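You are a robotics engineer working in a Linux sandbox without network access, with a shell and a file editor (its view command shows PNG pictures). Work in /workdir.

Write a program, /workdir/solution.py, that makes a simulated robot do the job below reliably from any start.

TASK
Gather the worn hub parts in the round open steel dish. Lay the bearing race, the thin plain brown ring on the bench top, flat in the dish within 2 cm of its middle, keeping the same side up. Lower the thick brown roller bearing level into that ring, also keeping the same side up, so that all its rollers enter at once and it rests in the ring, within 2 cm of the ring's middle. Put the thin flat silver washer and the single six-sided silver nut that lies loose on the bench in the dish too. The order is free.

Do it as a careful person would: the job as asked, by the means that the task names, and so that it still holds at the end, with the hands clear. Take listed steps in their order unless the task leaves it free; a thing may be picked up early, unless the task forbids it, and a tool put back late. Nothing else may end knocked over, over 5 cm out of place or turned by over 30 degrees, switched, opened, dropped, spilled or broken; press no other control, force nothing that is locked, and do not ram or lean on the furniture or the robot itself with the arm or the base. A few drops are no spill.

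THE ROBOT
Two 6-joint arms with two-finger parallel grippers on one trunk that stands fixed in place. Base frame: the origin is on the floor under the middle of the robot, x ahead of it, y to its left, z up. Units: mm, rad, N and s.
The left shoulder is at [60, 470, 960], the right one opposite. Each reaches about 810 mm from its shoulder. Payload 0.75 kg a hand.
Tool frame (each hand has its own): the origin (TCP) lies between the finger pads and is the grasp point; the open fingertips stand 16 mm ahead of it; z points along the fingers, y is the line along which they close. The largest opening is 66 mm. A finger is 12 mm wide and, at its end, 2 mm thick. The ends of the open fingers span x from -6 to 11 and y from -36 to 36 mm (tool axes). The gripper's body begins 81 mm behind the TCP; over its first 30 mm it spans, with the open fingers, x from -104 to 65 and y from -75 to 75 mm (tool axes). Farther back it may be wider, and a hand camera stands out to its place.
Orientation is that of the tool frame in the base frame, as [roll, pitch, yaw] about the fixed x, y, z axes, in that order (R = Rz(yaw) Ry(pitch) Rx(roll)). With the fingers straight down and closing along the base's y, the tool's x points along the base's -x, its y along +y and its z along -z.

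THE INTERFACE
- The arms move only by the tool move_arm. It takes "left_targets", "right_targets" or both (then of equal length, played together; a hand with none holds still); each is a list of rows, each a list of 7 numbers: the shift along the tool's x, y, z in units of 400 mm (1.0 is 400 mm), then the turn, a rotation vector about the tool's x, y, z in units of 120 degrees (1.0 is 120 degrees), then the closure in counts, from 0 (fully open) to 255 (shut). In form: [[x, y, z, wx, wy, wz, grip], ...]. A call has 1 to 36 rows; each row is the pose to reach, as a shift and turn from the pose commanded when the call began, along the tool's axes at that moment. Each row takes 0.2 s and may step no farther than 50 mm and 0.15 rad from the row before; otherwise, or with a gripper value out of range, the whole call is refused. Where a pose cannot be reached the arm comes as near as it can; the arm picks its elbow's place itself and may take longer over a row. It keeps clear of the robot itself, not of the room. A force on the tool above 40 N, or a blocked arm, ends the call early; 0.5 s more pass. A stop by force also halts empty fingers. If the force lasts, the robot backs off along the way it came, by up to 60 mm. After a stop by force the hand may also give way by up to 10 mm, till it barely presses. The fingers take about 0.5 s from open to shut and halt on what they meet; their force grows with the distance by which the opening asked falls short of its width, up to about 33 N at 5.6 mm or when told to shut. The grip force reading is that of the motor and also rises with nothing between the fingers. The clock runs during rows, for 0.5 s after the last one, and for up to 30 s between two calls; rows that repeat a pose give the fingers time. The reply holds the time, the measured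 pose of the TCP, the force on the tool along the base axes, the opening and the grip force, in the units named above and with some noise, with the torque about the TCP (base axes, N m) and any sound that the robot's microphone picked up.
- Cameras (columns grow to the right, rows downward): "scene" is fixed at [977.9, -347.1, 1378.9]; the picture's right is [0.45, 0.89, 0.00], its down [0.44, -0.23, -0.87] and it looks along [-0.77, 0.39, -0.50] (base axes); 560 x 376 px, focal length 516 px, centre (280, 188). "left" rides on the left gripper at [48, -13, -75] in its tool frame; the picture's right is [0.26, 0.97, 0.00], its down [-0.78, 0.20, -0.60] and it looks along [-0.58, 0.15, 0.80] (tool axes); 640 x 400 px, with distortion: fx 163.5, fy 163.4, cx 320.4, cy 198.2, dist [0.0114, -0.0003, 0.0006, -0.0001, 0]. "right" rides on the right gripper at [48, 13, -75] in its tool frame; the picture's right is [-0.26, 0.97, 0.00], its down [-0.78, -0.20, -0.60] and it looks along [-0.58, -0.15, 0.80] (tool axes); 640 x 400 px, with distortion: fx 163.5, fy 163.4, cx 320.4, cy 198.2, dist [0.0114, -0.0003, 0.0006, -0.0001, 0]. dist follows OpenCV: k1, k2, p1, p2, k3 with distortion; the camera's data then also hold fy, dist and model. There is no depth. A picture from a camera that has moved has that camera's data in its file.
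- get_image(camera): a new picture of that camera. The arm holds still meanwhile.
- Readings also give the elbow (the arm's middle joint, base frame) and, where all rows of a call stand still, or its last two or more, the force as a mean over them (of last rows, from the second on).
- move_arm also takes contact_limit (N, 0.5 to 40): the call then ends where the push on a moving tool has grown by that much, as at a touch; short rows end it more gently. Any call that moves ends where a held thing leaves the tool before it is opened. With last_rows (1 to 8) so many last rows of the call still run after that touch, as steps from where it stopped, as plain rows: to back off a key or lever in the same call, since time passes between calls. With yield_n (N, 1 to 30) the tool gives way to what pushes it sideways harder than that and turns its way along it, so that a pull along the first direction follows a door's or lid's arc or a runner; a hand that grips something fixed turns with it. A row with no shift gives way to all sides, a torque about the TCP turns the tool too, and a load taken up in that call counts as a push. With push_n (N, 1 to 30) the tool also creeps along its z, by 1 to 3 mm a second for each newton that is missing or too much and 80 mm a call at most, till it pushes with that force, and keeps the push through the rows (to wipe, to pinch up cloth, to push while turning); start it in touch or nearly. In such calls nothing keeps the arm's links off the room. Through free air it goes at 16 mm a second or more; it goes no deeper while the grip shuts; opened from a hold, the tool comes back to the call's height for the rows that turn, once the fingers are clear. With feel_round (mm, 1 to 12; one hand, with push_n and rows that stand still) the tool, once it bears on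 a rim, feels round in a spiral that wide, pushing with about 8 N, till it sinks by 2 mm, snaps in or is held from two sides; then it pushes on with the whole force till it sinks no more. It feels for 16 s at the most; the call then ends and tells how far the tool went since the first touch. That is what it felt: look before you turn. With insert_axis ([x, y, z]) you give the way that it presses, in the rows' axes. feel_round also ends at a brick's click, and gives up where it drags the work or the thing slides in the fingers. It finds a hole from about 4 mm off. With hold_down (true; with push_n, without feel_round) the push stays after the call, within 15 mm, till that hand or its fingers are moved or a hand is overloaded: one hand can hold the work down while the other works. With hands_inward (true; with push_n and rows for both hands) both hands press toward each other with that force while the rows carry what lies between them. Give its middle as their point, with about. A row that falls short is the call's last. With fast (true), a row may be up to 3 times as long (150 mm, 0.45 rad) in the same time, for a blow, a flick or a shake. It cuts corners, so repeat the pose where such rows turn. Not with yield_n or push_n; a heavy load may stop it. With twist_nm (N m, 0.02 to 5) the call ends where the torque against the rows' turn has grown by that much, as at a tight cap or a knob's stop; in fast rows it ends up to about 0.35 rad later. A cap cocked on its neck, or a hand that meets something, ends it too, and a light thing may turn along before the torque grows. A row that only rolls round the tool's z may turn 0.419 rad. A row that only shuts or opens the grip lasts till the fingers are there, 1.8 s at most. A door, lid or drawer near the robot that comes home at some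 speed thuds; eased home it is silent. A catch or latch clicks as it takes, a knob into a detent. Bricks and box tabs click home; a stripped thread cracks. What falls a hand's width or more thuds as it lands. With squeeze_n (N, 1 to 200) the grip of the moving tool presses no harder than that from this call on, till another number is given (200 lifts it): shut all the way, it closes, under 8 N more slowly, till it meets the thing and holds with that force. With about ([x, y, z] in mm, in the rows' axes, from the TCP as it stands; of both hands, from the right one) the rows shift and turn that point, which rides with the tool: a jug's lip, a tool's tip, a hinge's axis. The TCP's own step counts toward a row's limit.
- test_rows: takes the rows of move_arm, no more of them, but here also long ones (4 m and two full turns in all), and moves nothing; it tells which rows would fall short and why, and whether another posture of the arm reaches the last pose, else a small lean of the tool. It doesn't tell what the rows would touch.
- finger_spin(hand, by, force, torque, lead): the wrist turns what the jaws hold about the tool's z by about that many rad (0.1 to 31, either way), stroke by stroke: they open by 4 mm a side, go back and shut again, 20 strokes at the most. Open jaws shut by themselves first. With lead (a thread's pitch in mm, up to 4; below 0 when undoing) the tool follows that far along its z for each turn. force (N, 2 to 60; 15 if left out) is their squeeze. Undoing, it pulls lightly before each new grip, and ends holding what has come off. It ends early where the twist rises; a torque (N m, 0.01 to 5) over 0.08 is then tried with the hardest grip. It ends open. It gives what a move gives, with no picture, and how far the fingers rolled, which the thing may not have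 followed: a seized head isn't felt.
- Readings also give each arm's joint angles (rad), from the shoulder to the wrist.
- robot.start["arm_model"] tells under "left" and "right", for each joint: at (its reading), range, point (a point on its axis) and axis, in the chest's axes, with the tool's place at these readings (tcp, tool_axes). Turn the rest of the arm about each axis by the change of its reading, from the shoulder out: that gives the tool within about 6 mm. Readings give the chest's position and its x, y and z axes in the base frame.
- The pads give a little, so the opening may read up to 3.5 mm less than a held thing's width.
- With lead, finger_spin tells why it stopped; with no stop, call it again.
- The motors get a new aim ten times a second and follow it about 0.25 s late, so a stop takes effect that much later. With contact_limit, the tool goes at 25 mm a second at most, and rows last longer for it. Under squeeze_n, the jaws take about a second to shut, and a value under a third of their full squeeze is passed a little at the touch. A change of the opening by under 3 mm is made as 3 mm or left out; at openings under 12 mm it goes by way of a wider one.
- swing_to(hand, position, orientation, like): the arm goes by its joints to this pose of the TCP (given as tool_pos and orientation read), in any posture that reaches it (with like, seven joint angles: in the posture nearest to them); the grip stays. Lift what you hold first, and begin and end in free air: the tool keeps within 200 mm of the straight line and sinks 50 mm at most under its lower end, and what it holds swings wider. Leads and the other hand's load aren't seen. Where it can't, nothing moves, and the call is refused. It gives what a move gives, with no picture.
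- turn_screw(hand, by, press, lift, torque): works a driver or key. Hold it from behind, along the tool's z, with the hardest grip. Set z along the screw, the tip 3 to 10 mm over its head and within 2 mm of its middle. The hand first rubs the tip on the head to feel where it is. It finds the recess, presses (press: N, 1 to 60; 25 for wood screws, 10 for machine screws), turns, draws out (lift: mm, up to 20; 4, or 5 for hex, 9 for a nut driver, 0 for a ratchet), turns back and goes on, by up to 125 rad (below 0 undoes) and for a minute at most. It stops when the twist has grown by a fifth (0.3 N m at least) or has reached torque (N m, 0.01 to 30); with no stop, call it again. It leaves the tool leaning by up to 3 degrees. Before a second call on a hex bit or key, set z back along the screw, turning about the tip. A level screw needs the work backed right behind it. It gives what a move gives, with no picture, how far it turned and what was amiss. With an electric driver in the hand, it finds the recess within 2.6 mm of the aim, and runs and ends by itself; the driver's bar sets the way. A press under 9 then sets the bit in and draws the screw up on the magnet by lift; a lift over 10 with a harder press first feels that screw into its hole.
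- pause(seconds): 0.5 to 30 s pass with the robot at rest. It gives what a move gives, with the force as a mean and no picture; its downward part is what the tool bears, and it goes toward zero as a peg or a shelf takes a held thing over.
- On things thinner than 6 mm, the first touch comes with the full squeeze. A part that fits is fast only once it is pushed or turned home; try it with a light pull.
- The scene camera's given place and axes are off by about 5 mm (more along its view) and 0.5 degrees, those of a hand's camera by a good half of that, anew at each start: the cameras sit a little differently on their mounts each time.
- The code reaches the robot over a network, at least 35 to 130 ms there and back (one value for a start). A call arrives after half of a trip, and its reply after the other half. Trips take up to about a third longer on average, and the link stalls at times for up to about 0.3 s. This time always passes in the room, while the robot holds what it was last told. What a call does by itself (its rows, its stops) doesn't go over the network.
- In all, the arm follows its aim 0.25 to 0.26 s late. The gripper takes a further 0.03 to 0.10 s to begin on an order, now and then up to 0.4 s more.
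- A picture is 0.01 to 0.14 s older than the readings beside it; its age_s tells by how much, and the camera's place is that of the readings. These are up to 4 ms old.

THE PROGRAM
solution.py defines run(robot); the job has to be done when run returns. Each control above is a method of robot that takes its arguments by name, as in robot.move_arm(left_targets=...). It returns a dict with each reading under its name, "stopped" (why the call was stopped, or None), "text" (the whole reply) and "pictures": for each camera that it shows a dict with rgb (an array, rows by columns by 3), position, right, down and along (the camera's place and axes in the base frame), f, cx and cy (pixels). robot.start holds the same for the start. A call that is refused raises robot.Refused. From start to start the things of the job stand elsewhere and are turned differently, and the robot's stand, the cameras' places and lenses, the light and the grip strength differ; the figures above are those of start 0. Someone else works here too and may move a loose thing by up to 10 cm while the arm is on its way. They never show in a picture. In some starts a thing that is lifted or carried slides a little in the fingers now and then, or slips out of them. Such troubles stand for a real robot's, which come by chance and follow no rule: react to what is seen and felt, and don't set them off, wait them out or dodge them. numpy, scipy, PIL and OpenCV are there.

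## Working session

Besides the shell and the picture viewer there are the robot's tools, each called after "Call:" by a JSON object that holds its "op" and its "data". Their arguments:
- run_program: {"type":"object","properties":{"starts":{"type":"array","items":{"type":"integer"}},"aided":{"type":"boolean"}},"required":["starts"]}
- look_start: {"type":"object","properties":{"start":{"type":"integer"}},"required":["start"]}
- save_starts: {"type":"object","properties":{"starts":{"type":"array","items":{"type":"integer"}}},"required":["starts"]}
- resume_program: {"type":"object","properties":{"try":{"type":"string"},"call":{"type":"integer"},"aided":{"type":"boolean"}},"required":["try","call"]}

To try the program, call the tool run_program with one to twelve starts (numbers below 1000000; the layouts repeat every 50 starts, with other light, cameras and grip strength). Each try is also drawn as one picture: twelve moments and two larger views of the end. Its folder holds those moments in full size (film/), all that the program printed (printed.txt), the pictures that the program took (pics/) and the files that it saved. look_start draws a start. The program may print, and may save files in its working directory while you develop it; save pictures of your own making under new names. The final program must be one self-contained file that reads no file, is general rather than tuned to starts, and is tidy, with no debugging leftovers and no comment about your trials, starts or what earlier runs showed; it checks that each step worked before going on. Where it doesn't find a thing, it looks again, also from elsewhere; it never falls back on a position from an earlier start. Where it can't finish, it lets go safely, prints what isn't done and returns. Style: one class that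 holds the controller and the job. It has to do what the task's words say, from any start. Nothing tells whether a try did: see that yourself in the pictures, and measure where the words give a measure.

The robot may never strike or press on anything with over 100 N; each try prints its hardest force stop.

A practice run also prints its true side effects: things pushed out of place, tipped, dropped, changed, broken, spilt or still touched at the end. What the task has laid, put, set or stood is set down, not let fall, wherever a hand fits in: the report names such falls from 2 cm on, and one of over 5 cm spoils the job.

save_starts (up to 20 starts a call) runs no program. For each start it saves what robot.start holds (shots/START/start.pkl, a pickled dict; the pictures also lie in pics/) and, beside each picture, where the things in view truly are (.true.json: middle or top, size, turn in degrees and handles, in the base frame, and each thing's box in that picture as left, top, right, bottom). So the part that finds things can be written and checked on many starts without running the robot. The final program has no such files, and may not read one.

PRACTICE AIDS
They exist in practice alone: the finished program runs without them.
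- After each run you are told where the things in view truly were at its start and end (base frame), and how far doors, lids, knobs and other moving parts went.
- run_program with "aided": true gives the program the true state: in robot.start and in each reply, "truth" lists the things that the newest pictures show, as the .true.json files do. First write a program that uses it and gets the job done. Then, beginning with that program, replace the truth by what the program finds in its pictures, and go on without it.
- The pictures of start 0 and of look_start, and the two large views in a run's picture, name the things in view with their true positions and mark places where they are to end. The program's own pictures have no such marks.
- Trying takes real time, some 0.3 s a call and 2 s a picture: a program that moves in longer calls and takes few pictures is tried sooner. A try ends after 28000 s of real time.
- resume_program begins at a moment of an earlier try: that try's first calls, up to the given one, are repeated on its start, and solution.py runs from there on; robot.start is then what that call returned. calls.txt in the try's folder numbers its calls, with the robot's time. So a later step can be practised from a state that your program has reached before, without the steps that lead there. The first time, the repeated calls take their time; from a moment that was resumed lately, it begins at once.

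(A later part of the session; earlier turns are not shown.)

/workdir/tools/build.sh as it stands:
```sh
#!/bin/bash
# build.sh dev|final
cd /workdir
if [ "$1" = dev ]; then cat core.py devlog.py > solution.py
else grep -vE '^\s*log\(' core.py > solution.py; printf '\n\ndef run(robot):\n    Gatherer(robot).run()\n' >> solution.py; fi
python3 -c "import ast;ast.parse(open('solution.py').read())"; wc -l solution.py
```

```bash
cd /workdir && sed -n 480,930p core.py
```

```text
def strain(arm, p, R):
    """How awkward a true tool pose is for the arm; infinite where it is out of safe reach."""
    _, closing, fingers = arm.twist @ R.T
    wrist = p - arm.shift - arm.hand_length * fingers - arm.shoulder
    span, out = np.linalg.norm(wrist), np.hypot(*wrist[:2])
    if not 190 < span < 600:
        return np.inf
    pitch = np.arctan2(wrist[2], out) - np.arccos(span / 606)
    forearm = np.r_[wrist[:2] / out * np.cos(pitch), np.sin(pitch)]
    bend = np.arccos(fingers @ forearm)
    if not 0.3 < bend < 2.1:
        return np.inf
    hinge = np.cross(forearm, fingers) / np.sin(bend)
    rolls = np.arccos(np.clip([hinge @ np.cross(UP, wrist) / out, hinge @ closing], -1, 1))
    excess = np.r_[(span - 565) / 14, (270 - span) / 30, (0.7 - bend) / 0.15,
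                   (rolls - MOST_ROLLS) / 0.2 + 2]
    return (np.maximum(excess, 0) ** 2).sum() if (rolls < MOST_ROLLS).all() else np.inf


def within_reach(arm, p, R, span=580):
    """The tool's pose, drawn in until the wrist is no farther than this from the shoulder."""
    wrist = p - arm.hand_length * R[:, 2] - arm.shoulder
    out, room = np.hypot(*wrist[:2]), np.sqrt(max(span ** 2 - wrist[2] ** 2, 200 ** 2))
    return Pose(p - np.r_[wrist[:2], 0] * max(0, 1 - room / out), R)


def forward(arm, angles):
    """Tool place, tool axes and Jacobian at these joint angles."""
    R, t, axes, pivots = np.eye(3), np.zeros(3), [], []
    steps = turn(arm.axes * (angles - arm.zero)[:, None])
    for axis, pivot, step in zip(arm.axes, arm.pivots, steps):
        axes.append(R @ axis)
        pivots.append(R @ pivot + t)
        t, R = t + R @ (pivot - step @ pivot), R @ step
    p = R @ arm.tcp + t
    return p, R @ arm.tool_axes, np.hstack([np.cross(axes, p - np.array(pivots)), axes]).T


def inverse(arm, p, R, angles, limits=(-9, 9)):
    """Joint angles near the given ones that bring the tool to this pose, or nearest to it."""
    scale = np.array([1, 1, 1, 200, 200, 200.0])
    for _ in range(40):
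        now, axes, jacobian = forward(arm, angles)
        jacobian = jacobian * scale[:, None]
        miss = np.r_[p - now, turn_of(R @ axes.T)] * scale
        step = np.linalg.solve(jacobian.T @ jacobian + 25 * np.eye(6), jacobian.T @ miss)
        angles = np.clip(angles + step / max(1, np.abs(step).max() / 0.2), *limits)
        if np.abs(step).max() < 2e-5:
            break
    return angles


def true_pose(arm, angles):
    """The tool's pose at these joint readings, set right by what the hand's camera has shown."""
    p, R, _ = forward(arm, angles + arm.bias)
    return Pose(p + arm.shift, R @ arm.twist)


def fit_bias(arm):
    """The errors of the joint readings that best explain where the camera has found the tool."""
    scale = np.array([1, 1, 1, 400, 400, 400.0])
    doubt = np.repeat([0.04, 2.0, 0.01, 4.0], [6, 3, 3, 3])
    normal, pull = np.diag(doubt ** -2), np.zeros(15)
    for angles, seen in arm.fixes[-24:]:
        p, R, jacobian = forward(arm, angles + arm.bias)
        miss = (np.r_[seen.p - p, turn_of(seen.R @ R.T)] + jacobian @ arm.bias) * scale
        slopes = np.hstack([jacobian, np.kron(np.eye(2), R), np.eye(6, 3)]) * scale[:, None]
        normal += slopes.T @ slopes
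        pull += slopes.T @ miss
    return np.linalg.solve(normal, pull)[:6]


def short_steps(arm, first, last):
    """Joint aims from after the first to the last, near enough together for one row each."""
    (p0, R0, _), (p1, R1, _) = forward(arm, first), forward(arm, last)
    if np.linalg.norm(p1 - p0) < 46 and np.linalg.norm(turn_of(R0.T @ R1)) < 0.14:
        return [last]
    middle = (first + last) / 2
    return short_steps(arm, first, middle) + short_steps(arm, middle, last)


def lags_at(arm, p):
    return LAGS + LAGS_PER_MM_OF_REACH * np.linalg.norm((p - arm.shoulder)[:2])


class Gatherer:
    """The controller and the job."""

    def __init__(self, robot):
        self.robot = robot
        self.reply = robot.start
        self.keys = []
        self.clutter = None
        self.poses = {}
        self.sightings = {}
        self.set_down = set()
        self.free_places = []
        self.failed_stances = []
        self.active = None
        self.arms = {hand: self.describe_arm(hand) for hand in HANDS}

    # ---- moving ----

    def describe_arm(self, hand):
        start = self.robot.start
        model, chest = start["arm_model"][hand], np.array(start["chest position"])
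        axes, pivots = np.array(model["axis"])[JOINTS], np.array(model["point"])[JOINTS] + chest
        limits = np.array(model["range"])[JOINTS].T.copy()
        limits[0, 2], limits[:, 5] = 0.4, (-np.inf, np.inf)
        arm = SimpleNamespace(
            zero=np.array(model["at"])[JOINTS], limits=limits, pivots=pivots,
            axes=axes / np.linalg.norm(axes, axis=1, keepdims=True),
            tcp=model["tcp"] + chest, tool_axes=turn(turn_of(np.array(model["tool_axes"]).T)),
            shoulder=pivots[1], hand_length=np.linalg.norm(model["tcp"] + chest - pivots[4]),
            closure=0, fixes=[], bias=np.zeros(6), shift=np.zeros(3), twist=np.eye(3))
        p, R = self.reading(hand)
        arm.aim = arm.zero - lags_at(arm, p).mean(0)
        picture = start["pictures"][hand]
        camera_axes = np.column_stack([picture[k] for k in ("right", "down", "along")])
        arm.mount = R.T @ (picture["position"] - p), turn(turn_of(R.T @ camera_axes))
        return arm

    def reading(self, hand):
        return (np.array(self.reply[hand + "_tool_pos"], float),
                Rotation.from_euler("xyz", self.reply[hand + "_orientation"]).as_matrix())

    def pose(self, hand):
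        return true_pose(self.arms[hand], self.angles(hand))

    def angles(self, hand):
        coarse = np.array(self.reply[hand + "_joint angles"])[JOINTS]
        return inverse(self.arms[hand], *self.reading(hand), coarse)

    def width(self, hand):
        return self.reply[hand + "_gripper_width"]

    def play(self, hand, aims, **options):
        """Run through these joint aims; False if the robot stopped on the way."""
        arm = self.arms[hand]
        aims = [aim for pair in zip([arm.aim] + aims, aims) for aim in short_steps(arm, *pair)]
        for first in range(0, len(aims), 36):
            chunk, rows = aims[first:first + 36], []
            p0, R0, _ = forward(arm, arm.aim)
            for aim in chunk:
                p, R, _ = forward(arm, aim)
                row = [*(R0.T @ (p - p0) / 400), *(turn_of(R0.T @ R) / np.radians(120))]
                rows.append([float(value) for value in row] + [arm.closure])
            self.reply = self.robot.move_arm(**{hand + "_targets": rows}, **options)
            arm.aim = chunk[-1]
            if self.reply["stopped"]:
                arm.aim = self.angles(hand) - lags_at(arm, self.reading(hand)[0]).mean(0)
                return False
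        return True

    def drive(self, hand, path, free=True, **options):
        """Move through these joint angles, aiming each joint past its friction."""
        arm, start = self.arms[hand], self.angles(hand)
        lag = goal = start - arm.aim
        anchor, way, aims = start, np.zeros(6), []
        for angles in path:
            lags = lags_at(arm, forward(arm, angles)[0])
            moving = np.abs(angles - anchor) > 0.001
            way = np.where(moving, np.sign(angles - anchor), way)
            anchor = np.where(moving, angles, anchor)
            goal = np.where(way > 0, np.minimum(start - arm.aim, lags[0]),
                            np.where(way < 0, np.maximum(start - arm.aim, lags[1]), goal))
            if len(path) > 2:
                goal = np.where(way > 0, lags[0], np.where(way < 0, lags[1], goal))
            lag = lag + np.clip(goal - lag, -0.025, 0.025)
            aims.append(angles - lag)
        while np.abs(goal - lag).max() > 1e-6:
            lag = lag + np.clip(goal - lag, -0.025, 0.025)
            aims.append(angles - lag)
        done = self.play(hand, aims + aims[-1:], **options)
        if done and free:
            now = self.angles(hand)
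            moved = (way != 0) & (np.abs(now - start) > 0.004)
            surplus = now - arm.aim - np.where(way > 0, *lags)
            arm.aim = arm.aim + 0.3 * moved * np.clip(surplus, -0.015, 0.015)
        return done

    def follow(self, hand, poses, step=20.0, **options):
        """Move through true poses on straight lines, rolling the tool the way its joint allows."""
        arm, (p0, R0), path = self.arms[hand], self.pose(hand), [self.angles(hand)]
        for p1, R1 in poses:
            swing = turn_of(R0.T @ R1)
            count = int(max(np.linalg.norm(p1 - p0) / step, np.linalg.norm(swing) / 0.09)) + 1
            shares = np.arange(1, count + 1) / count
            for share in shares:
                p, R = within_reach(arm, p0 + (p1 - p0) * share - arm.shift,
                                    R0 @ turn(swing * share) @ arm.twist.T, span=600)
                path.append(inverse(arm, p, R, path[-1] + arm.bias, arm.limits) - arm.bias)
            overwound = 2 * np.pi * round(path[-1][5] / (2 * np.pi))
            for angles, share in zip(path[-count:], shares):
                angles[5] -= overwound * share
            p0, R0 = p1, R1
        return self.drive(hand, path[1:], **options)

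    def nudge(self, hand, p, R, **options):
        """Correct a small miss, sparing the stiff shoulder at the cost of a slight turn."""
        (now, axes), angles = self.pose(hand), self.angles(hand)
        scale = np.array([1, 1, 1, 90, 90, 90.0])
        jacobian = forward(self.arms[hand], angles + self.arms[hand].bias)[2] * scale[:, None]
        miss = np.r_[p - now, turn_of(R @ axes.T)] * scale
        for damping in ([25, 1e9, 25, 25, 25, 25], [25, 4000, 25, 25, 25, 25]):
            step = np.linalg.solve(jacobian.T @ jacobian + np.diag(damping), jacobian.T @ miss)
            if np.linalg.norm(jacobian @ step - miss) < 1.8:
                break
        return self.drive(hand, [angles + step], **options)

    def settle(self, hand, p, R, across=1.0, upright=2.0, tries=5):
        """Move to a true pose in free air and correct until the readings agree."""
        for attempt in range(tries + 1):
            now, axes = self.pose(hand)
            miss, askew = now - p, np.linalg.norm(turn_of(R.T @ axes))
            if np.linalg.norm(miss[:2]) < across and abs(miss[2]) < upright and askew < 0.025:
                return True
            if attempt == tries:
                return False
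            if np.linalg.norm(miss) > 9 or askew > 0.05:
                self.follow(hand, [(p, R)], step=12.0)
            else:
                self.nudge(hand, p, R)

    def set_fingers(self, hand, width, **options):
        arm = self.arms[hand]
        arm.closure = int(round(255 * (1 - np.clip(width / OPEN, 0, 1))))
        self.play(hand, [arm.aim] * 3, **options)

    def shut(self, hand, squeeze):
        """Close the fingers with this force and wait until they stand."""
        for _ in range(5):
            width = self.width(hand)
            self.set_fingers(hand, 0, squeeze_n=squeeze)
            if self.width(hand) > width - 1:
                return

    # ---- seeing ----

    def snap(self, camera):
        """Take a picture and give it as a view at the pose that the readings suggest."""
        picture = self.robot.get_image(camera=camera)["pictures"][camera]
        R = turn(turn_of(np.column_stack([picture[k] for k in ("right", "down", "along")])))
        view = SimpleNamespace(
            camera=camera, rgb=picture["rgb"], field=edge_field(picture["rgb"]),
            p=np.array(picture["position"], float), R=R,
            fx=picture["f"], fy=picture.get("fy", picture["f"]),
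            cx=picture["cx"] - 0.5, cy=picture["cy"] - 0.5,
            dist=[float(k) for k in picture.get("dist", [0] * 5)],
            mask=np.full(picture["rgb"].shape[:2], 255, np.uint8),
            shared_doubt=np.repeat([6.0, 0.01], 3), own_doubt=np.repeat([0.1, 1e-4], 3))
        if camera in HANDS:
            arm = self.arms[camera]
            place, axes = arm.mount
            view.width = self.width(camera)
            view.angles = inverse(arm, self.reading(camera)[0], R @ axes.T, self.angles(camera))
            tool = true_pose(arm, view.angles)
            view.p, view.R = tool.p + tool.R @ place, tool.R @ axes
            view.shared_doubt = np.repeat([0.0, 0.0] if arm.fixes else [6.0, 0.07], 3)
            view.own_doubt = np.repeat([0.7, 0.003] if arm.fixes else [1.5, 0.012], 3)
            self.mask_fingers(view, 4 if arm.fixes else 12)
        view.guess = view.p.copy(), view.R.copy()
        return view

    def mask_fingers(self, view, margin):
        place, axes = self.arms[view.camera].mount
        view.mask[:] = 255
        for side in (-1, 1):
            corners = pixels(view, (on_finger(FINGER_HULL, side, view.width) - place) @ axes)
            cv2.fillConvexPoly(view.mask, cv2.convexHull(corners.round().astype(np.int32)), 0)
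        view.mask[int(view.cy + view.fy * 0.7):] = 0
        view.mask = cv2.erode(view.mask, np.ones((2 * margin + 1, 2 * margin + 1), np.uint8))

    def register(self, view):
        """Fix the view's true pose by the bench grain that earlier views show too."""
        for coarse in (True, False, False):
            flatten(view)
            overlap = [(np.minimum(view.detail, key.detail) ** 2).sum() for key in self.keys]
            nearest = [self.keys[k] for k in np.argsort(overlap)[::-1][:3 if coarse else 4]]
            links = [link for link in (link_views(view, key, coarse) for key in nearest) if link]
            if links:
                adjust([view], links)
        view.support = sum(len(link[0][1]) for link in links)

    def learn_pose(self, view):
        arm = self.arms[view.camera]
        place, axes = arm.mount
        seen = Pose(view.p - view.R @ axes.T @ place, view.R @ axes.T)
        arm.fixes.append((view.angles, seen))
        arm.bias = fit_bias(arm)
        p, R, _ = forward(arm, view.angles + arm.bias)
        arm.shift, arm.twist = seen.p - p, R.T @ seen.R

    def look(self, hand):
        """A view from a hand; where the bench grain fixes it well, the arm learns from it."""
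        view = self.snap(hand)
        self.register(view)
        if view.support < (60 if np.linalg.norm(view.p - view.guess[0]) < 3.5 else FIRM):
            view.p, view.R = view.guess
            return view
        self.learn_pose(view)
        if view.support > FIRM and view.width > OPEN - 4 and len(self.keys) < 24:
            self.keys.append(view)
        return view

    def sweep(self, hand, y):
        """Picture the bench along a line, and find the camera's place on the hand."""
        arm, views = self.arms[hand], []
        for x, z, lean in ((330, 1110, 3), (420, 1105, 12), (480, 1085, 26)):
            R = leaning(np.radians(-15 * SIDE[hand]), np.radians(lean))
            self.follow(hand, [(np.array([x, y, z], float), R)], step=28.0)
            views.append(self.snap(hand))
        self.park(hand)
        place, axes = arm.mount
        arm.mount = fit_mount(views, place, axes), axes
        for view in views:
            view.p = view.p + view.R @ axes.T @ (arm.mount[0] - place)
            view.guess = view.p.copy(), view.R.copy()
            self.mask_fingers(view, 4)
        tie(views)
        return views

    def survey(self):
        """Picture the bench from above and learn the arms' true poses; False if that fails."""
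        for y in (190, 240, 140):
            views = [self.snap("scene")]
            for hand in HANDS:
                views += self.sweep(hand, y * SIDE[hand])
            tie(views)
            if all(view.support > FIRM for view in views[1:]):
                for view in views:
                    flatten(view)
                    if view.camera in HANDS:
                        self.learn_pose(view)
                self.keys, self.clutter = views, clutter_map(views[1:])
                return True
        return False

    def park(self, hand):
        home = np.array([330.0, 400.0 * SIDE[hand], 1100.0])
        self.follow(hand, [(home, leaning(np.radians(-15 * SIDE[hand]), 0.1))], step=28.0)

    def inside(self, name):
        return ({name, "dish"} <= set(self.poses) and name != "dish"
                and apart(self.poses[name].p, self.poses["dish"].p) < FLOOR_RADIUS)

    def in_race(self, name, p):
        return name == "bearing" and "race" in self.poses and apart(p, self.poses["race"].p) < 9

    def ground_of(self, name):
        return FLOOR if self.inside(name) else BENCH

    def neighbours(self, name, ground):
        """The other things on this ground; in the dish, race and bearing may share a place."""
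        return {other: pose for other, pose in self.poses.items()
                if other != name != "dish" and self.ground_of(other) == ground
                and (ground == BENCH or {name, other} != {"bearing", "race"})}

    def unhidden(self, view, name, ground):
        """The view without what the other known things cover of this ground."""
        mask = view.mask.copy()
        if ground == FLOOR:
            mask &= outline(view, THINGS["dish"], self.poses["dish"], [THINGS["dish"].height], 0)
        for other, pose in self.neighbours(name, ground).items():
            mask &= ~outline(view, THINGS[other], pose, [0, THINGS[other].height], 0.5)
        return SimpleNamespace(**{**vars(view), "mask": mask})

    def resting_places(self, name, middle, reach, ground):
        """A grid of places round a point where a thing's foot could stand."""
        thing, reach = THINGS[name], np.broadcast_to(reach, 2)
        step = 1.0 if reach[0] < 15 else 1.6 if name in SMALL else 2.2
        feet = plane_grid(middle[:2] - reach, (2 * reach / step + 1).astype(int), step, ground)
        feet = feet.reshape(-1, 3).astype(float)
        if ground == FLOOR:
            return feet[apart(feet, self.poses["dish"].p) < FLOOR_RADIUS + 6 - thing.radius]
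        cells = (feet[:, :2] - MAP_CORNER).T
        return feet[map_coordinates(self.clutter, cells, order=0, cval=1) == 0]

    def find(self, name, views, middle, reach, ground, tumbled=False):
        """Score and pose of a thing within reach of a point: level, or also tilted if tumbled."""
        thing, feet = THINGS[name], self.resting_places(name, middle, reach, ground)
        views = [self.unhidden(view, name, ground) for view in views]
        options = [(LEVEL, feet + np.outer(self.in_race(name, feet), UP * SEAT), 0.0)]
        if tumbled:
            others = {other: pose for other, pose in self.poses.items() if other != name}
            options += [(tilt, places, 0.05) for tilt, places in propped(thing, feet, others)]
        if tumbled and name == "nut":
            options += [(turn(hinge * np.pi / 2), feet + UP * 9.5, 0.05) for hinge in circle(12)]
        best = -9.0, None
        for pose in ranked_poses(thing, views, options)[:4]:
            tilted = slope_of(pose) > 1
            score, pose = refine(thing, views, pose, loose=tilted)
            if score - 0.05 * tilted > best[0]:
                best = score - 0.05 * tilted, pose
        log("find", name, reach, best[0], best[1] and best[1].p, best[1] and slope_of(best[1]))
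        return best

    def in_sight(self, name, views):
        (p, R), ground = self.poses[name], self.ground_of(name)
        views = [self.unhidden(view, name, ground) for view in views]
        return edge_score(THINGS[name], views, p[None], R, 24)[1][0] > 0.35

    def track(self, name, views, closely=False):
        """Look for a thing where it was and, if it has gone, round about; True if it is seen."""
        last, ground = self.poses[name], self.ground_of(name)
        due = name == "dish" or self.in_sight(name, views)
        if not (due or closely):
            return False
        lay_level = slope_of(last) < 1 and last.p[2] < ground + SEAT + 1
        score, pose = self.find(name, views, last.p, 7, ground, closely or not lay_level)
        if due and score < CLEAR:
            for other_ground in {ground, BENCH}:
                far_score, far = self.find(name, views, last.p, 125, other_ground)
                if far_score > max(CLEAR + 0.06, score + 0.15):
                    score, pose = far_score, far
        if name == "dish" and score > CLEAR and apart(pose.p, last.p) > 6:
            self.sightings.clear()
            for other in list(filter(self.inside, THINGS)):
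                p, R = self.poses[other]
                self.poses[other] = Pose(p + pose.p - last.p, R)
        if score > (FAINT if closely else CLEAR):
            self.poses[name] = pose
        if not self.inside(name):
            self.set_down.discard(name)
        return score > FAINT

    def track_all(self, views, target):
        """Bring all known things up to date; True if the target is seen."""
        seen = {}
        for name in THINGS:
            if name in self.poses:
                closely = name == target and name != "dish"
                seen[name] = self.track(name, views + self.sightings.get(name, []), closely)
        return seen.get(target, False)

    def remember(self, name, views):
        """Keep the views that have shown a part tilted, as one view alone tells its tilt poorly."""
        if slope_of(self.poses[name]) > 6:
            self.sightings[name] = views

    def forget(self, name):
        for alias in either_way_up(name):
            self.poses.pop(alias, None)
            self.sightings.pop(alias, None)
            self.set_down.discard(alias)

    def measure_grip(self, name, view, grip):
        """The grip as the hand's camera shows it; the part is then masked out of the view."""
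        thing, tool = THINGS[name], self.pose(view.camera)
```

```bash
cd /workdir && sed -n 930,1400p core.py
```

```text
        thing, tool = THINGS[name], self.pose(view.camera)
        R = tool.R @ grip.R.T
        part = Pose(tool.p - R @ grip.p, R)
        if name not in SMALL:
            steps = np.arange(-10.5, 11, 1.5)
            shifts = np.stack(np.meshgrid(steps, [-1.5, 0, 1.5], steps), -1).reshape(-1, 3)
            tops = part.p + R[:, 2] * thing.height + shifts @ R.T
            options = []
            for roll in (-0.1, 0, 0.1):
                for pitch in np.arange(-4, 5) * 0.12:
                    tilt = R @ turn([roll, pitch, 0])
                    penalty = 0.008 * np.linalg.norm(shifts, axis=1) + 0.2 * np.hypot(roll, pitch)
                    options.append((tilt, tops - tilt[:, 2] * thing.height, penalty))
            score, seen = refine(thing, [view], ranked_poses(thing, [view], options)[0], loose=True)
            log("grip", name, score, R.T @ (seen.p - part.p), np.degrees(turn_of(R.T @ seen.R)))
            if score > CLEAR:
                part = seen
        view.mask &= ~outline(view, thing, part, [0, thing.height], 1.5)
        return Pose(part.R.T @ (tool.p - part.p), part.R.T @ tool.R)

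    def scene_view(self):
        view = self.snap("scene")
        view.p, view.R = self.keys[0].p, self.keys[0].R
        return view

    def nearer_hand(self, point):
        return min(HANDS, key=lambda hand: apart(point, self.arms[hand].shoulder)
                   - 120 * (hand == self.active))

    def view_of(self, hand, point, skew):
        """Look at a point of the bench from above and a little aside."""
        way = (point - self.arms[hand].shoulder)[:2]
        lean = np.interp(np.linalg.norm(way), (450, 750), (0.05, 0.6))
        R = leaning(np.arctan2(way[1], way[0]) + skew, lean)
        spot = point[:2] - 110 * R[:2, 2] - 25 * way / np.linalg.norm(way)
        self.travel(hand, Pose(np.r_[spot, BENCH + 140], R))
        return self.look(hand)

    def hunt(self, name, around=None):
        """Look for a lost thing: round where it was, at the dish from both sides, then all over."""
        self.forget(name)
        grounds = (BENCH, FLOOR) if "dish" in self.poses else (BENCH,)
        stations = [] if around is None else [(around, False)]
        stations += [(self.poses["dish"].p, True)] if "dish" in self.poses else []
        stations += [(np.array([x, y, BENCH]), False) for y in (-60, -320, 180) for x in (330, 540)]
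        finds = []
        for point, both_hands in stations:
            hands = [self.nearer_hand(point)]
            if both_hands:
                hands = sorted(HANDS, key=lambda hand: hand != self.active)
            views = [self.view_of(hand, point, skew) for hand in hands for skew in (0.4, -0.4)]
            self.track_all(views, None)
            for tumbled in (False, name != "dish"):
                finds += [(*self.find(alias, views, point, 140, ground, tumbled), alias, views)
                          for alias in either_way_up(name) for ground in grounds]
                score, pose, seen_as, witnesses = max(finds, key=lambda found: found[0])
                if score > SURE:
                    break
            if score > SURE:
                break
        if score > CLEAR - 0.1:
            self.poses[seen_as] = pose
            self.remember(seen_as, witnesses)
        return seen_as in self.poses

    # ---- planning ----

    def goals(self, name, among=ORDER):
        """Poses in the dish where the part may be set down among the others, each with a cost."""
        if name not in ORDER:
            return []
        if name == "bearing":
            return [(Pose(self.poses["race"].p + UP * SEAT, LEVEL), 0.0)]
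        others = {n: self.poses[n].p for n in among if n != name and self.inside(n)}
        places, costs = places_in_dish(name, np.r_[self.poses["dish"].p[:2], FLOOR], others)
        return [(Pose(places[k], LEVEL), costs[k]) for k in np.argsort(costs)]

    def spare_goals(self, name):
        """Places on the bench that parts were taken from, the better the nearer to both hands."""
        others = {n: pose for n, pose in self.poses.items() if n != name}
        return [(Pose(p, LEVEL), abs(p[1]) / 20) for p in self.free_places
                if clearance(p + circle(12) * THINGS[name].radius, others) > 12]

    def stance(self, hand, name, goals, grip, opening, rise):
        """The cheapest way for a hand with this grip to have the part at one of the goals."""
        arm, best = self.arms[hand], SimpleNamespace(cost=np.inf)
        points = hand_points(hand, THINGS[name].held[0], opening)
        others = {n: pose for n, pose in self.poses.items() if n != name}
        if goals and self.in_race(name, goals[0][0].p) and slope_of(goals[0][0]) < 6:
            del others["race"]
        for goal, extra in goals:
            toward = np.arctan2(*(goal.p - arm.shoulder)[1::-1])
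            for skew in SKEWS:
                cost = extra + 2.5 * skew ** 2 + 1.5 * np.arccos(-grip.R[2, 2])
                if cost >= best.cost:
                    break
                p, R = holding(goal, toward + skew, grip)
                cost += max(strain(arm, p, R), strain(arm, p + UP * rise, R))
                cost += sum(6 for q, S in self.failed_stances
                            if apart(p, q) < 20 and np.linalg.norm(turn_of(R.T @ S)) < 0.3)
                if cost < best.cost:
                    cost += crowding(points, p, R, others)
                if cost < best.cost:
                    best = SimpleNamespace(cost=cost, hand=hand, goal=goal, grip=grip,
                                           heading=toward + skew, tool=Pose(p, R), points=points)
        return best

    def lying(self, name):
        """A part's pose for gripping, which is upright also for a nut on its side."""
        p, R = self.poses[name]
        if name == "nut" and slope_of(self.poses[name]) > 60:
            return Pose(p + R[:, 2] * THINGS[name].height / 2 - UP * THINGS[name].radius, LEVEL)
        return Pose(p, R)

    def plan(self, name, goals):
        """The cheapest pair of stances, at the part and at a goal, with its cost."""
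        thing, best = THINGS[name], (np.inf, None, None)
        at_rim = apart(self.poses[name].p, self.poses["dish"].p) < 110
        rise = CARRY - 3 - self.ground_of(name) if at_rim else 30
        for hand in HANDS:
            for side in thing.sides:
                grips = [grip_on(thing, lean, side) for lean in LEANS]
                picks = [self.stance(hand, name, [(self.lying(name), 0)], grip, thing.opening, rise)
                         for grip in grips]
                if min(pick.cost for pick in picks) == np.inf:
                    continue
                puts = [self.stance(hand, name, goals, grip, thing.release, 40) for grip in grips]
                for lean, pick in zip(LEANS, picks):
                    for other_lean, put in zip(LEANS, puts):
                        cost = pick.cost + put.cost
                        if name == "washer":
                            cost += 4 * abs(lean - other_lean) + 8 * lean ** 2
                        if cost < best[0] and (name == "washer" or lean == other_lean):
                            best = cost, pick, put
        log("plan", name, best[0], best[1] and (best[1].hand, np.degrees(np.arccos([-best[1].grip.R[2, 2], -best[2].grip.R[2, 2]])), "%.1f %.1f" % (best[1].cost, best[2].cost)))
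        return best

    def plan_turn(self, name):
        """Stances that grip a part leaning far one way, and stand it on edge leaning the other."""
        thing, lean, pairs = THINGS[name], LEANS[-1], []
        places = [(goal, (WORK_MIDDLE[0] - goal.p[0]) / 20) for goal, _ in self.spare_goals(name)]
        for hand in HANDS:
            inward, R = turn(-1.7 * SIDE[hand] * UP), leaning(0, -lean)
            for side in thing.sides:
                lying = grip_on(thing, lean, side)
                on_edge = Pose(inward @ ([-20, -side, thing.radius] - R @ TIP_HEEL), inward @ R)
                pick = self.stance(hand, name, [(self.lying(name), 0)], lying, thing.opening, 55)
                put = self.stance(hand, name, places, on_edge, thing.opening, 55)
                pairs.append((pick.cost + put.cost, pick, put))
        log("turn", name, ["%.1f %.1f" % (a.cost, b.cost) for _, a, b in pairs])
        return min(pairs, key=lambda pair: pair[0])

    # ---- handling ----

    def travel(self, hand, pose):
        """Take an empty hand to a pose above everything, with the other one out of the way."""
        if self.active not in (None, hand):
            self.park(self.active)
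        self.active = hand
        for _ in range(3):
            if self.follow(hand, [within_reach(self.arms[hand], *pose)], step=25.0):
                return

    def back_off(self, hand):
        """Draw the hand up and back from the work, and open it."""
        p, R = self.pose(hand)
        up = np.r_[p[:2], max(p[2], min(p[2] + 36, CARRY + 16))]
        away = within_reach(self.arms[hand], up + UP * 14 - 60 * R[:, 2], R)
        if not self.follow(hand, [(up, R), away], step=12.0):
            self.follow(hand, [away], step=12.0)
        self.set_fingers(hand, OPEN)

    def bear_down(self, hand, lowest, step=3.0):
        """Lower the hand step by step until it no longer sinks, or is down to the given height."""
        p, R = self.pose(hand)
        while p[2] > lowest:
            self.follow(hand, [(p - UP * step, R)], free=False)
            height = self.pose(hand).p[2]
            if height > p[2] - 0.4 * step:
                break
            p = np.r_[p[:2], height]

    def let_go(self, hand, opening):
        """Open the fingers, first lowering whatever is still between them until it bears."""
        if self.arms[hand].closure == 255:
            self.set_fingers(hand, 0)
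            if self.width(hand) > 1.5:
                self.bear_down(hand, BENCH + 18, step=7.0)
        self.set_fingers(hand, max(opening, self.width(hand) + 5))

    def holds(self, hand, name):
        least, most = THINGS[name].held
        return self.arms[hand].closure == 255 and least < self.width(hand) < most

    def undisturbed(self, before):
        """Whether all things lie as before; a propped one's tilt is known less well."""
        pairs = [(pose, self.poses[name]) for name, pose in before.items()]
        return all(apart(old.p, new.p) < 8
                   and old.R[:, 2] @ new.R[:, 2] > (0.99 if slope_of(old) < 6 else 0.95)
                   for old, new in pairs)

    def pick(self, name, stance):
        """Close in on a part, looking at it twice, and grip it; True if it is held."""
        thing, hand, before = THINGS[name], stance.hand, dict(self.poses)
        p, R = stance.tool
        self.travel(hand, Pose(np.r_[p[:2], max(p[2] + 30, CARRY)] - 60 * R[:, 2], R))
        for close in (False, True):
            if close:
                self.settle(hand, p + self.lying(name).R[:, 2] * 28, R, across=2.5, upright=5)
            seen = self.track_all([self.look(hand)], name)
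            p, R = holding(self.lying(name), stance.heading, stance.grip)
            cost = strain(self.arms[hand], p, R) + crowding(stance.points, p, R, {})
            if not (seen and cost < stance.cost + 4 and self.undisturbed(before)):
                if close:
                    self.back_off(hand)
                if not seen:
                    self.hunt(name, around=self.poses[name].p)
                return False
        narrower_than_race = 4.5 * self.in_race(name, self.poses[name].p)
        self.set_fingers(hand, thing.opening - narrower_than_race)
        above = p + UP * 4 * (thing.tips == 0)
        self.follow(hand, [(above, R)], step=8.0)
        if self.pose(hand).p[2] < above[2] + 7:
            self.settle(hand, above, R, across=1.6, upright=1.3 if name == "bearing" else 1.8)
            if thing.tips == 0:
                self.follow(hand, [(p - UP * 4, R)], step=3.0, free=False)
            self.shut(hand, thing.squeeze)
            log("closed", self.width(hand), self.reply[hand + "_grip_force"], self.pose(hand).p - p)
            if self.holds(hand, name):
                return True
            self.set_fingers(hand, thing.opening)
        self.failed_stances.append(Pose(p, R))
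        self.back_off(hand)
        self.hunt(name, around=self.poses[name].p)
        return False

    def carry(self, name, stance):
        """Lift the held part and bring it over its goal, checking its height before the rim."""
        hand = stance.hand
        (p, R), (end, end_R) = self.pose(hand), stance.tool
        top = end[2] - stance.goal.p[2] + CARRY
        clear = max(top, CARRY + droop(THINGS[name], stance.grip, R))
        low, over = np.r_[p[:2], max(p[2], clear - CARRY + BENCH + 30)], np.r_[end[:2], top]
        near_dish = apart(np.linspace(p, over, 40), self.poses["dish"].p) < 170
        share = np.argmax(np.r_[near_dish, True]) / 40
        between = Pose(np.r_[(p + share * (over - p))[:2], clear],
                       R @ turn(share * turn_of(R.T @ end_R)))
        if self.follow(hand, [(low, R), between] if share > 0.1 else [between], step=15.0):
            self.settle(hand, *between, across=8, upright=4, tries=2)
            if self.width(hand) > 0.5:
                self.follow(hand, [(over, end_R)], step=15.0)

    def lower(self, name, stance, come_what_may):
        """From over its goal, look, aim and lower the held part; True once it stands there."""
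        hand, to_dish = stance.hand, stance.goal.p[2] > BENCH + 5
        for close in (False, True):
            if not self.holds(hand, name):
                return False
            view, before = self.look(hand), dict(self.poses)
            stance.grip = self.measure_grip(name, view, stance.grip)
            if to_dish and name == "bearing":
                seen = self.track_all([view], "race")
                stance.goal = self.goals(name)[0][0]
            else:
                seen = (self.track_all([view], "dish")
                        or self.track("dish", [view, self.scene_view()]))
            p, R = holding(stance.goal, stance.heading, stance.grip)
            ready = self.undisturbed(before) and strain(self.arms[hand], p, R) < np.inf
            if not (come_what_may or ready and (seen or close or not to_dish)):
                return False
            if not close:
                self.settle(hand, p + UP * (CARRY - stance.goal.p[2]), R, across=3.5, upright=8)
                hover = 15 if name == "bearing" else 8
                self.settle(hand, p + UP * hover, R, across=1.6, upright=3.5)
        if name == "bearing":
            self.settle(hand, p + UP * 11, R, across=0.9, upright=2.5)
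        elif apart(self.pose(hand).p, p) > 2.5:
            self.settle(hand, np.r_[p[:2], self.pose(hand).p[2]], R, across=1.6, upright=3.5)
        self.follow(hand, [(p - UP * 2.5, R)], step=4.0, free=False)
        log("before", self.pose(hand).p - p)
        self.bear_down(hand, p[2] - 6)
        log("down", self.pose(hand).p - p)
        return self.holds(hand, name) and (come_what_may or self.pose(hand).p[2] < p[2] + 6.5)

    def put(self, name, stance):
        """Set the held part down at its goal, or else on the bench; False if it is lost."""
        thing, hand = THINGS[name], stance.hand
        for attempt in range(6):
            self.carry(name, stance)
            if self.lower(name, stance, come_what_may=attempt == 5):
                self.set_fingers(hand, max(thing.release, self.width(hand) + 5))
                x, y, z = stance.goal.p
                self.poses[name] = Pose(np.array([x, y, min(z, FLOOR)]), LEVEL)
                return True
            if not self.holds(hand, name):
                break
            held_so = stance.grip, thing.release, 40
            again = self.stance(hand, name, self.goals(name), *held_so)
            if again.cost > TOO_TIGHT or attempt > 2:
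                again = self.stance(hand, name, self.spare_goals(name), *held_so)
            stance = again if again.cost < np.inf else stance
        self.let_go(hand, thing.release)
        return False

    def confirm(self, name, hand):
        """Leave a part and see whether it lies as set down; the bearing's seat takes more views."""
        views = []
        if name == "bearing":
            p, R = self.pose(hand)
            self.follow(hand, [(p + UP * 30, R)], step=12.0)
            views.append(self.look(hand))
        self.back_off(hand)
        views.append(self.look(hand))
        if name != "bearing" and self.track_all(views, name):
            return True
        for skew in (0.4, -0.4):
            views.append(self.view_of(hand, self.poses[name].p, skew))
            if self.track_all(views, name):
                self.remember(name, views)
                return True
        return False

    def move(self, name, aside):
        """One try at taking a part to its place, or aside to where it can be gripped anew."""
        cost, pick, put = self.plan(name, [] if aside else self.goals(name))
        if cost > TOO_TIGHT and not aside and self.lies_well(name):
            self.set_down.add(name)
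            return
        if cost > TOO_TIGHT:
            relay = self.plan(name, self.spare_goals(name))
            if relay[0] < cost - 30 and apart(relay[2].goal.p, self.poses[name].p) > 30:
                cost, pick, put = relay
        if pick is None or not self.pick(name, pick):
            return
        if not self.inside(name):
            self.free_places.append(np.r_[self.poses[name].p[:2], BENCH])
        self.forget(name)
        placed = self.put(name, put)
        last = self.pose(pick.hand).p
        if not placed:
            self.back_off(pick.hand)
        found = placed and self.confirm(name, pick.hand) or self.hunt(name, around=last)
        if placed and found and self.inside(name):
            self.set_down.add(name)

    def turn_over(self, name):
        """One try at tipping a flipped part past its edge, so that it settles right side up."""
        cost, pick, put = self.plan_turn(name)
        if cost > TOO_TIGHT:
            self.move(name, aside=True)
        elif self.pick(name, pick):
            hand, (p, R), (end, end_R) = pick.hand, self.pose(pick.hand), put.tool
            middle = np.r_[(p + end)[:2] / 2, BENCH + 100]
            upright = leaning(np.arctan2(*(middle - self.arms[hand].shoulder)[1::-1]), 0)
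            swing = [(p + UP * 55, R), within_reach(self.arms[hand], middle, upright),
                     (end + UP * 55, end_R), (end + UP * 12, end_R)]
            if self.follow(hand, swing, step=15.0):
                self.settle(hand, end + UP * 6, end_R, across=4, upright=3, tries=3)
                self.bear_down(hand, end[2] - 8)
                log("on edge", self.pose(hand).p - end, self.width(hand))
                self.set_fingers(hand, THINGS[name].opening)
                away = self.pose(hand).p - 60 * end_R[:, 2] * [1, 1, 0.1]
                self.follow(hand, [(away, end_R), (away + UP * 60, end_R)], step=8.0)
            self.let_go(hand, OPEN)
            self.hunt(name, around=self.pose(hand).p)

    def seated(self):
        pose = self.poses.get("bearing")
        return (pose is not None and self.in_race("bearing", pose.p)
                and slope_of(pose) < 4 and pose.p[2] < FLOOR + SEAT + 4)

    def lies_well(self, name):
        """Whether a part lies as it should; a small one also has to leave room for the race."""
        if not self.inside(name):
            return False
        pose = self.poses[name]
        if name == "race":
            middle, most = (self.poses["bearing"].p, 18.5) if self.seated() else (pose.p, 16.0)
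            return slope_of(pose) < 4 and apart(middle, self.poses["dish"].p) < most
        if name == "bearing":
            return self.seated() and self.lies_well("race")
        so_far = SMALL[:SMALL.index(name) + 1]
        return self.inside("race") or any(cost < 7 for _, cost in self.goals("race", so_far))

    def missing(self):
        return [name for name in ORDER if not (name in self.set_down and self.lies_well(name))]

    def gather(self):
        for name in ("dish", *ORDER):
            score, pose = self.find(name, self.keys, WORK_MIDDLE, WORK_REACH, BENCH)
            if score > CLEAR:
                self.poses[name] = pose
        tries = Counter()
        while "dish" in self.poses or self.hunt("dish"):
            missing = self.missing()
            due = [name for name in missing
                   if tries[name] < 12 and (name != "bearing" or "race" not in missing)]
            if not due:
                break
            name = due[0]
            tries[name] += 1
            aside = name == "race" and self.inside("bearing")
            log("=====", "bearing" if aside else name, tries[name], aside)
            if name in self.poses:
                self.move("bearing" if aside else name, aside)
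            elif "flipped " + name in self.poses:
                self.turn_over("flipped " + name)
            elif not self.hunt(name):
                tries[name] += 5

    def run(self):
        try:
            if self.survey():
                self.gather()
        except self.robot.Refused as refusal:
            print("The robot refused a move:", refusal)
            if self.active:
                self.let_go(self.active, 0)
                self.back_off(self.active)
        if self.active:
            self.park(self.active)
        missing = self.missing()
        print("Not in place: " + ", ".join(missing) if missing else "All parts are in the dish.")
```

```bash
cd /workdir && ls runs/056_start355 | head; grep -n -E 'bearing 3 ' runs/056_start355/out.txt; awk '/===== bearing 3 /,/===== bearing 4 /' runs/056_start355/out.txt | cut -c1-260 | head -60; sed -n 212,232p runs/056_start355/calls.txt | cut -c1-300
```

```text
calls.txt
drives.pkl
film
film.png
out.txt
pics
printed.txt
solution.py
views.pkl
480:       ===== bearing 3 False
       ===== bearing 3 False
       plan bearing 10.31 ('left', array([55., 55.]), '6.9 3.4')
  215 t575 r to [ 330. -400. 1100.] err [-0.3  0.3 -1. ] [-0.3  0.3 -0. ] el 1.80 F [11  4  4] w 65.8 0.0
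  216 t580 l to [ 341.2 -102.5 1008.9] err [-0.3  1.   0.7] [-0.1  0.4  0.3] el 0.85 F [-9 28 -6] w 66.0 0.0
  217 look l sup 355 shift [-8.2  0.8 -0. ] twist [-0.1  0.2 -0. ] cpu 0.6
       find dish 7 0.46 [457.8 -43.3 900. ] 0.00
       find dish 125 0.46 [457.8 -43.3 900. ] 0.00
       find bearing 7 0.81 [ 400.  -105.8  921.2] 60.79
       find washer 7 0.85 [425.8 -74.4 914. ] 0.00
       find nut 7 0.75 [493. -78. 914.] 0.00
  218 t584 l to [ 364.6 -136.   950.8] err [ 0.3 -1.4  2.7] [-0.2 -0.   0.1] el 0.56 F [-13  36  -5] w 66.0 0.0
  219 look l sup 320 shift [-8.1  0.8 -0.5] twist [-0.1  0.2 -0.1] cpu 0.5
       find dish 7 -0.00 [450.3 -50.6 900. ] 0.00
       find dish 125 0.28 [559.9 -65.1 900. ] 0.00
       find bearing 7 0.84 [ 399.9 -105.7  921.2] 60.80
       find nut 7 0.60 [492.9 -77.7 914. ] 0.00
   STOP 221 move_arm stopped in row 3 (left hand): the force on the tool passed its limit at 40 N (the readings are from after the stop); the commanded pose is now the measured one
  221 t587 l to [ 381.2 -118.2  937.1] err [-10.7 -14.   10.6] [0.4 0.8 0.2] el 0.62 F [-12  35  -5] w 66.0 0.0
   STOP 222 move_arm stopped in row 7 (left hand): the force on the tool passed its limit at 40 N (the readings are from after the stop); the commanded pose is now the measured one
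  222 t589 l to [ 328.  -107.3 1032.5] err [ 30.4 -22.1 -57.4] [ 1.2  0.5 -0.3] el 0.56 F [-12  35  -7] w 66.0 0.1
   STOP 223 move_arm stopped in row 3 (left hand): the force on the tool passed its limit at 40 N (the readings are from after the stop); the commanded pose is now the measured one
  223 t590 l to [ 328.  -107.3 1032.5] err [ 25.7 -18.6 -58.6] [ 2.   0.5 -0.3] el 0.61 F [-11  33  -6] w 66.0 0.0
  225 t596 l to [ 330.  400. 1100.] err [ 0.2 -3.3 -4.6] [ 1.2  0.  -0. ] el 1.77 F [  2  -3 -10] w 66.0 0.0
  226 t599 r to [ 377.7 -138.2 1040. ] err [ 1.5  0.1 -4.9] [-0.2  0.7 -0.4] el 1.33 F [-11 -13  -8] w 65.8 0.1
  227 look r sup 1268 shift [ 7.8  1.6 -0.4] twist [ 0.3 -0.3  0.3] cpu 1.0
  228 t603 r to [ 369.  -130.2 1040. ] err [ 3.9  0.2 -2.7] [-0.2  0.6  0.1] el 1.32 F [-11 -13  -7] w 65.8 0.1
  229 look r sup 1855 shift [7.7 1.9 0. ] twist [ 0.3 -0.3  0.3] cpu 1.2
       find dish 7 0.75 [457.3 -43.6 900. ] 0.00
       find race 7 0.82 [462.7 -42.5 914. ] 0.00
       find washer 7 0.49 [424.9 -75.5 914. ] 0.00
       find washer 125 0.49 [424.9 -75.5 914. ] 0.00
       find washer 125 0.31 [ 410.  -191.7  900. ] 0.00
       find nut 7 0.79 [492.8 -77.8 914. ] 0.00
       find bearing 140 0.43 [ 402.  -110.7  900. ] 0.00
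       find bearing 140 0.39 [452.2 -52.8 914. ] 0.00
       find flipped bearing 140 0.44 [ 391.5 -108.6  900. ] 0.00
       find flipped bearing 140 0.21 [455.3 -15.1 914. ] 0.00
       find bearing 140 0.74 [ 399.9 -105.4  920.8] 60.09
       find bearing 140 0.42 [453.6 -54.3 927.8] 36.56
       find flipped bearing 140 0.49 [ 396.3 -109.7  916.2] 40.66
       find flipped bearing 140 0.25 [480.1 -39.2 921.5] 18.41
   HUNT bearing [ 399.9 -105.4  920.8] 60 TRUE [395.0, -115.0, 925.0] 61 [886.0, 964.0]
       ===== bearing 4 False
212 555.0 s get_image
213 558.6 s move_arm
214 558.6 s get_image
215 575.2 s move_arm
216 580.2 s move_arm
217 580.3 s get_image
218 583.5 s move_arm
219 583.6 s get_image
220 585.9 s move_arm
221 587.2 s move_arm
222 589.0 s move_arm
223 590.1 s move_arm
224 591.3 s move_arm
225 596.1 s move_arm
226 599.1 s move_arm
227 599.1 s get_image
228 602.7 s move_arm
229 602.8 s get_image
230 620.3 s move_arm
```

```bash
cd /workdir && tools/build.sh dev && cat tools/ev.py | head -60
```

```text
1436 solution.py
import sys,glob,pickle,numpy as np,re
NAMES=dict(dish='parts dish',race='worn bearing race',bearing='used outer wheel bearing',washer='flat washer',nut='large hex nut')
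for run in sorted(sum([glob.glob('/workdir/runs/%s*'%a) for a in sys.argv[1:]],[])):
    try: V=pickle.load(open(run+'/views.pkl','rb'))
    except Exception: print(run,'no views'); continue
    out=open(run+'/out.txt').read()
    t=V[-1]['truth']; s=''
    if t:
        d=np.array(t[NAMES['dish']]['centre']); r=np.array(t[NAMES['race']]['centre'])
        for n in list(NAMES)[1:]:
            c=np.array(t[NAMES[n]]['centre'])
            s+=' %s d%.0f r%.0f z%.0f t%s |'%(n,np.linalg.norm((c-d)[:2]),np.linalg.norm((c-r)[:2]),c[2],t[NAMES[n]]['tilt'])
    print(run.split('/')[-1],s,''.join(m[0] for m in re.findall(r'===== (\w+)',out)),'slips',out.count('left the tool'),'stops',out.count('STOP')-out.count('left the tool'),'hunts',sum('hunt' in v['tag'] for v in V)//2,out.splitlines()[-1][:30])
```

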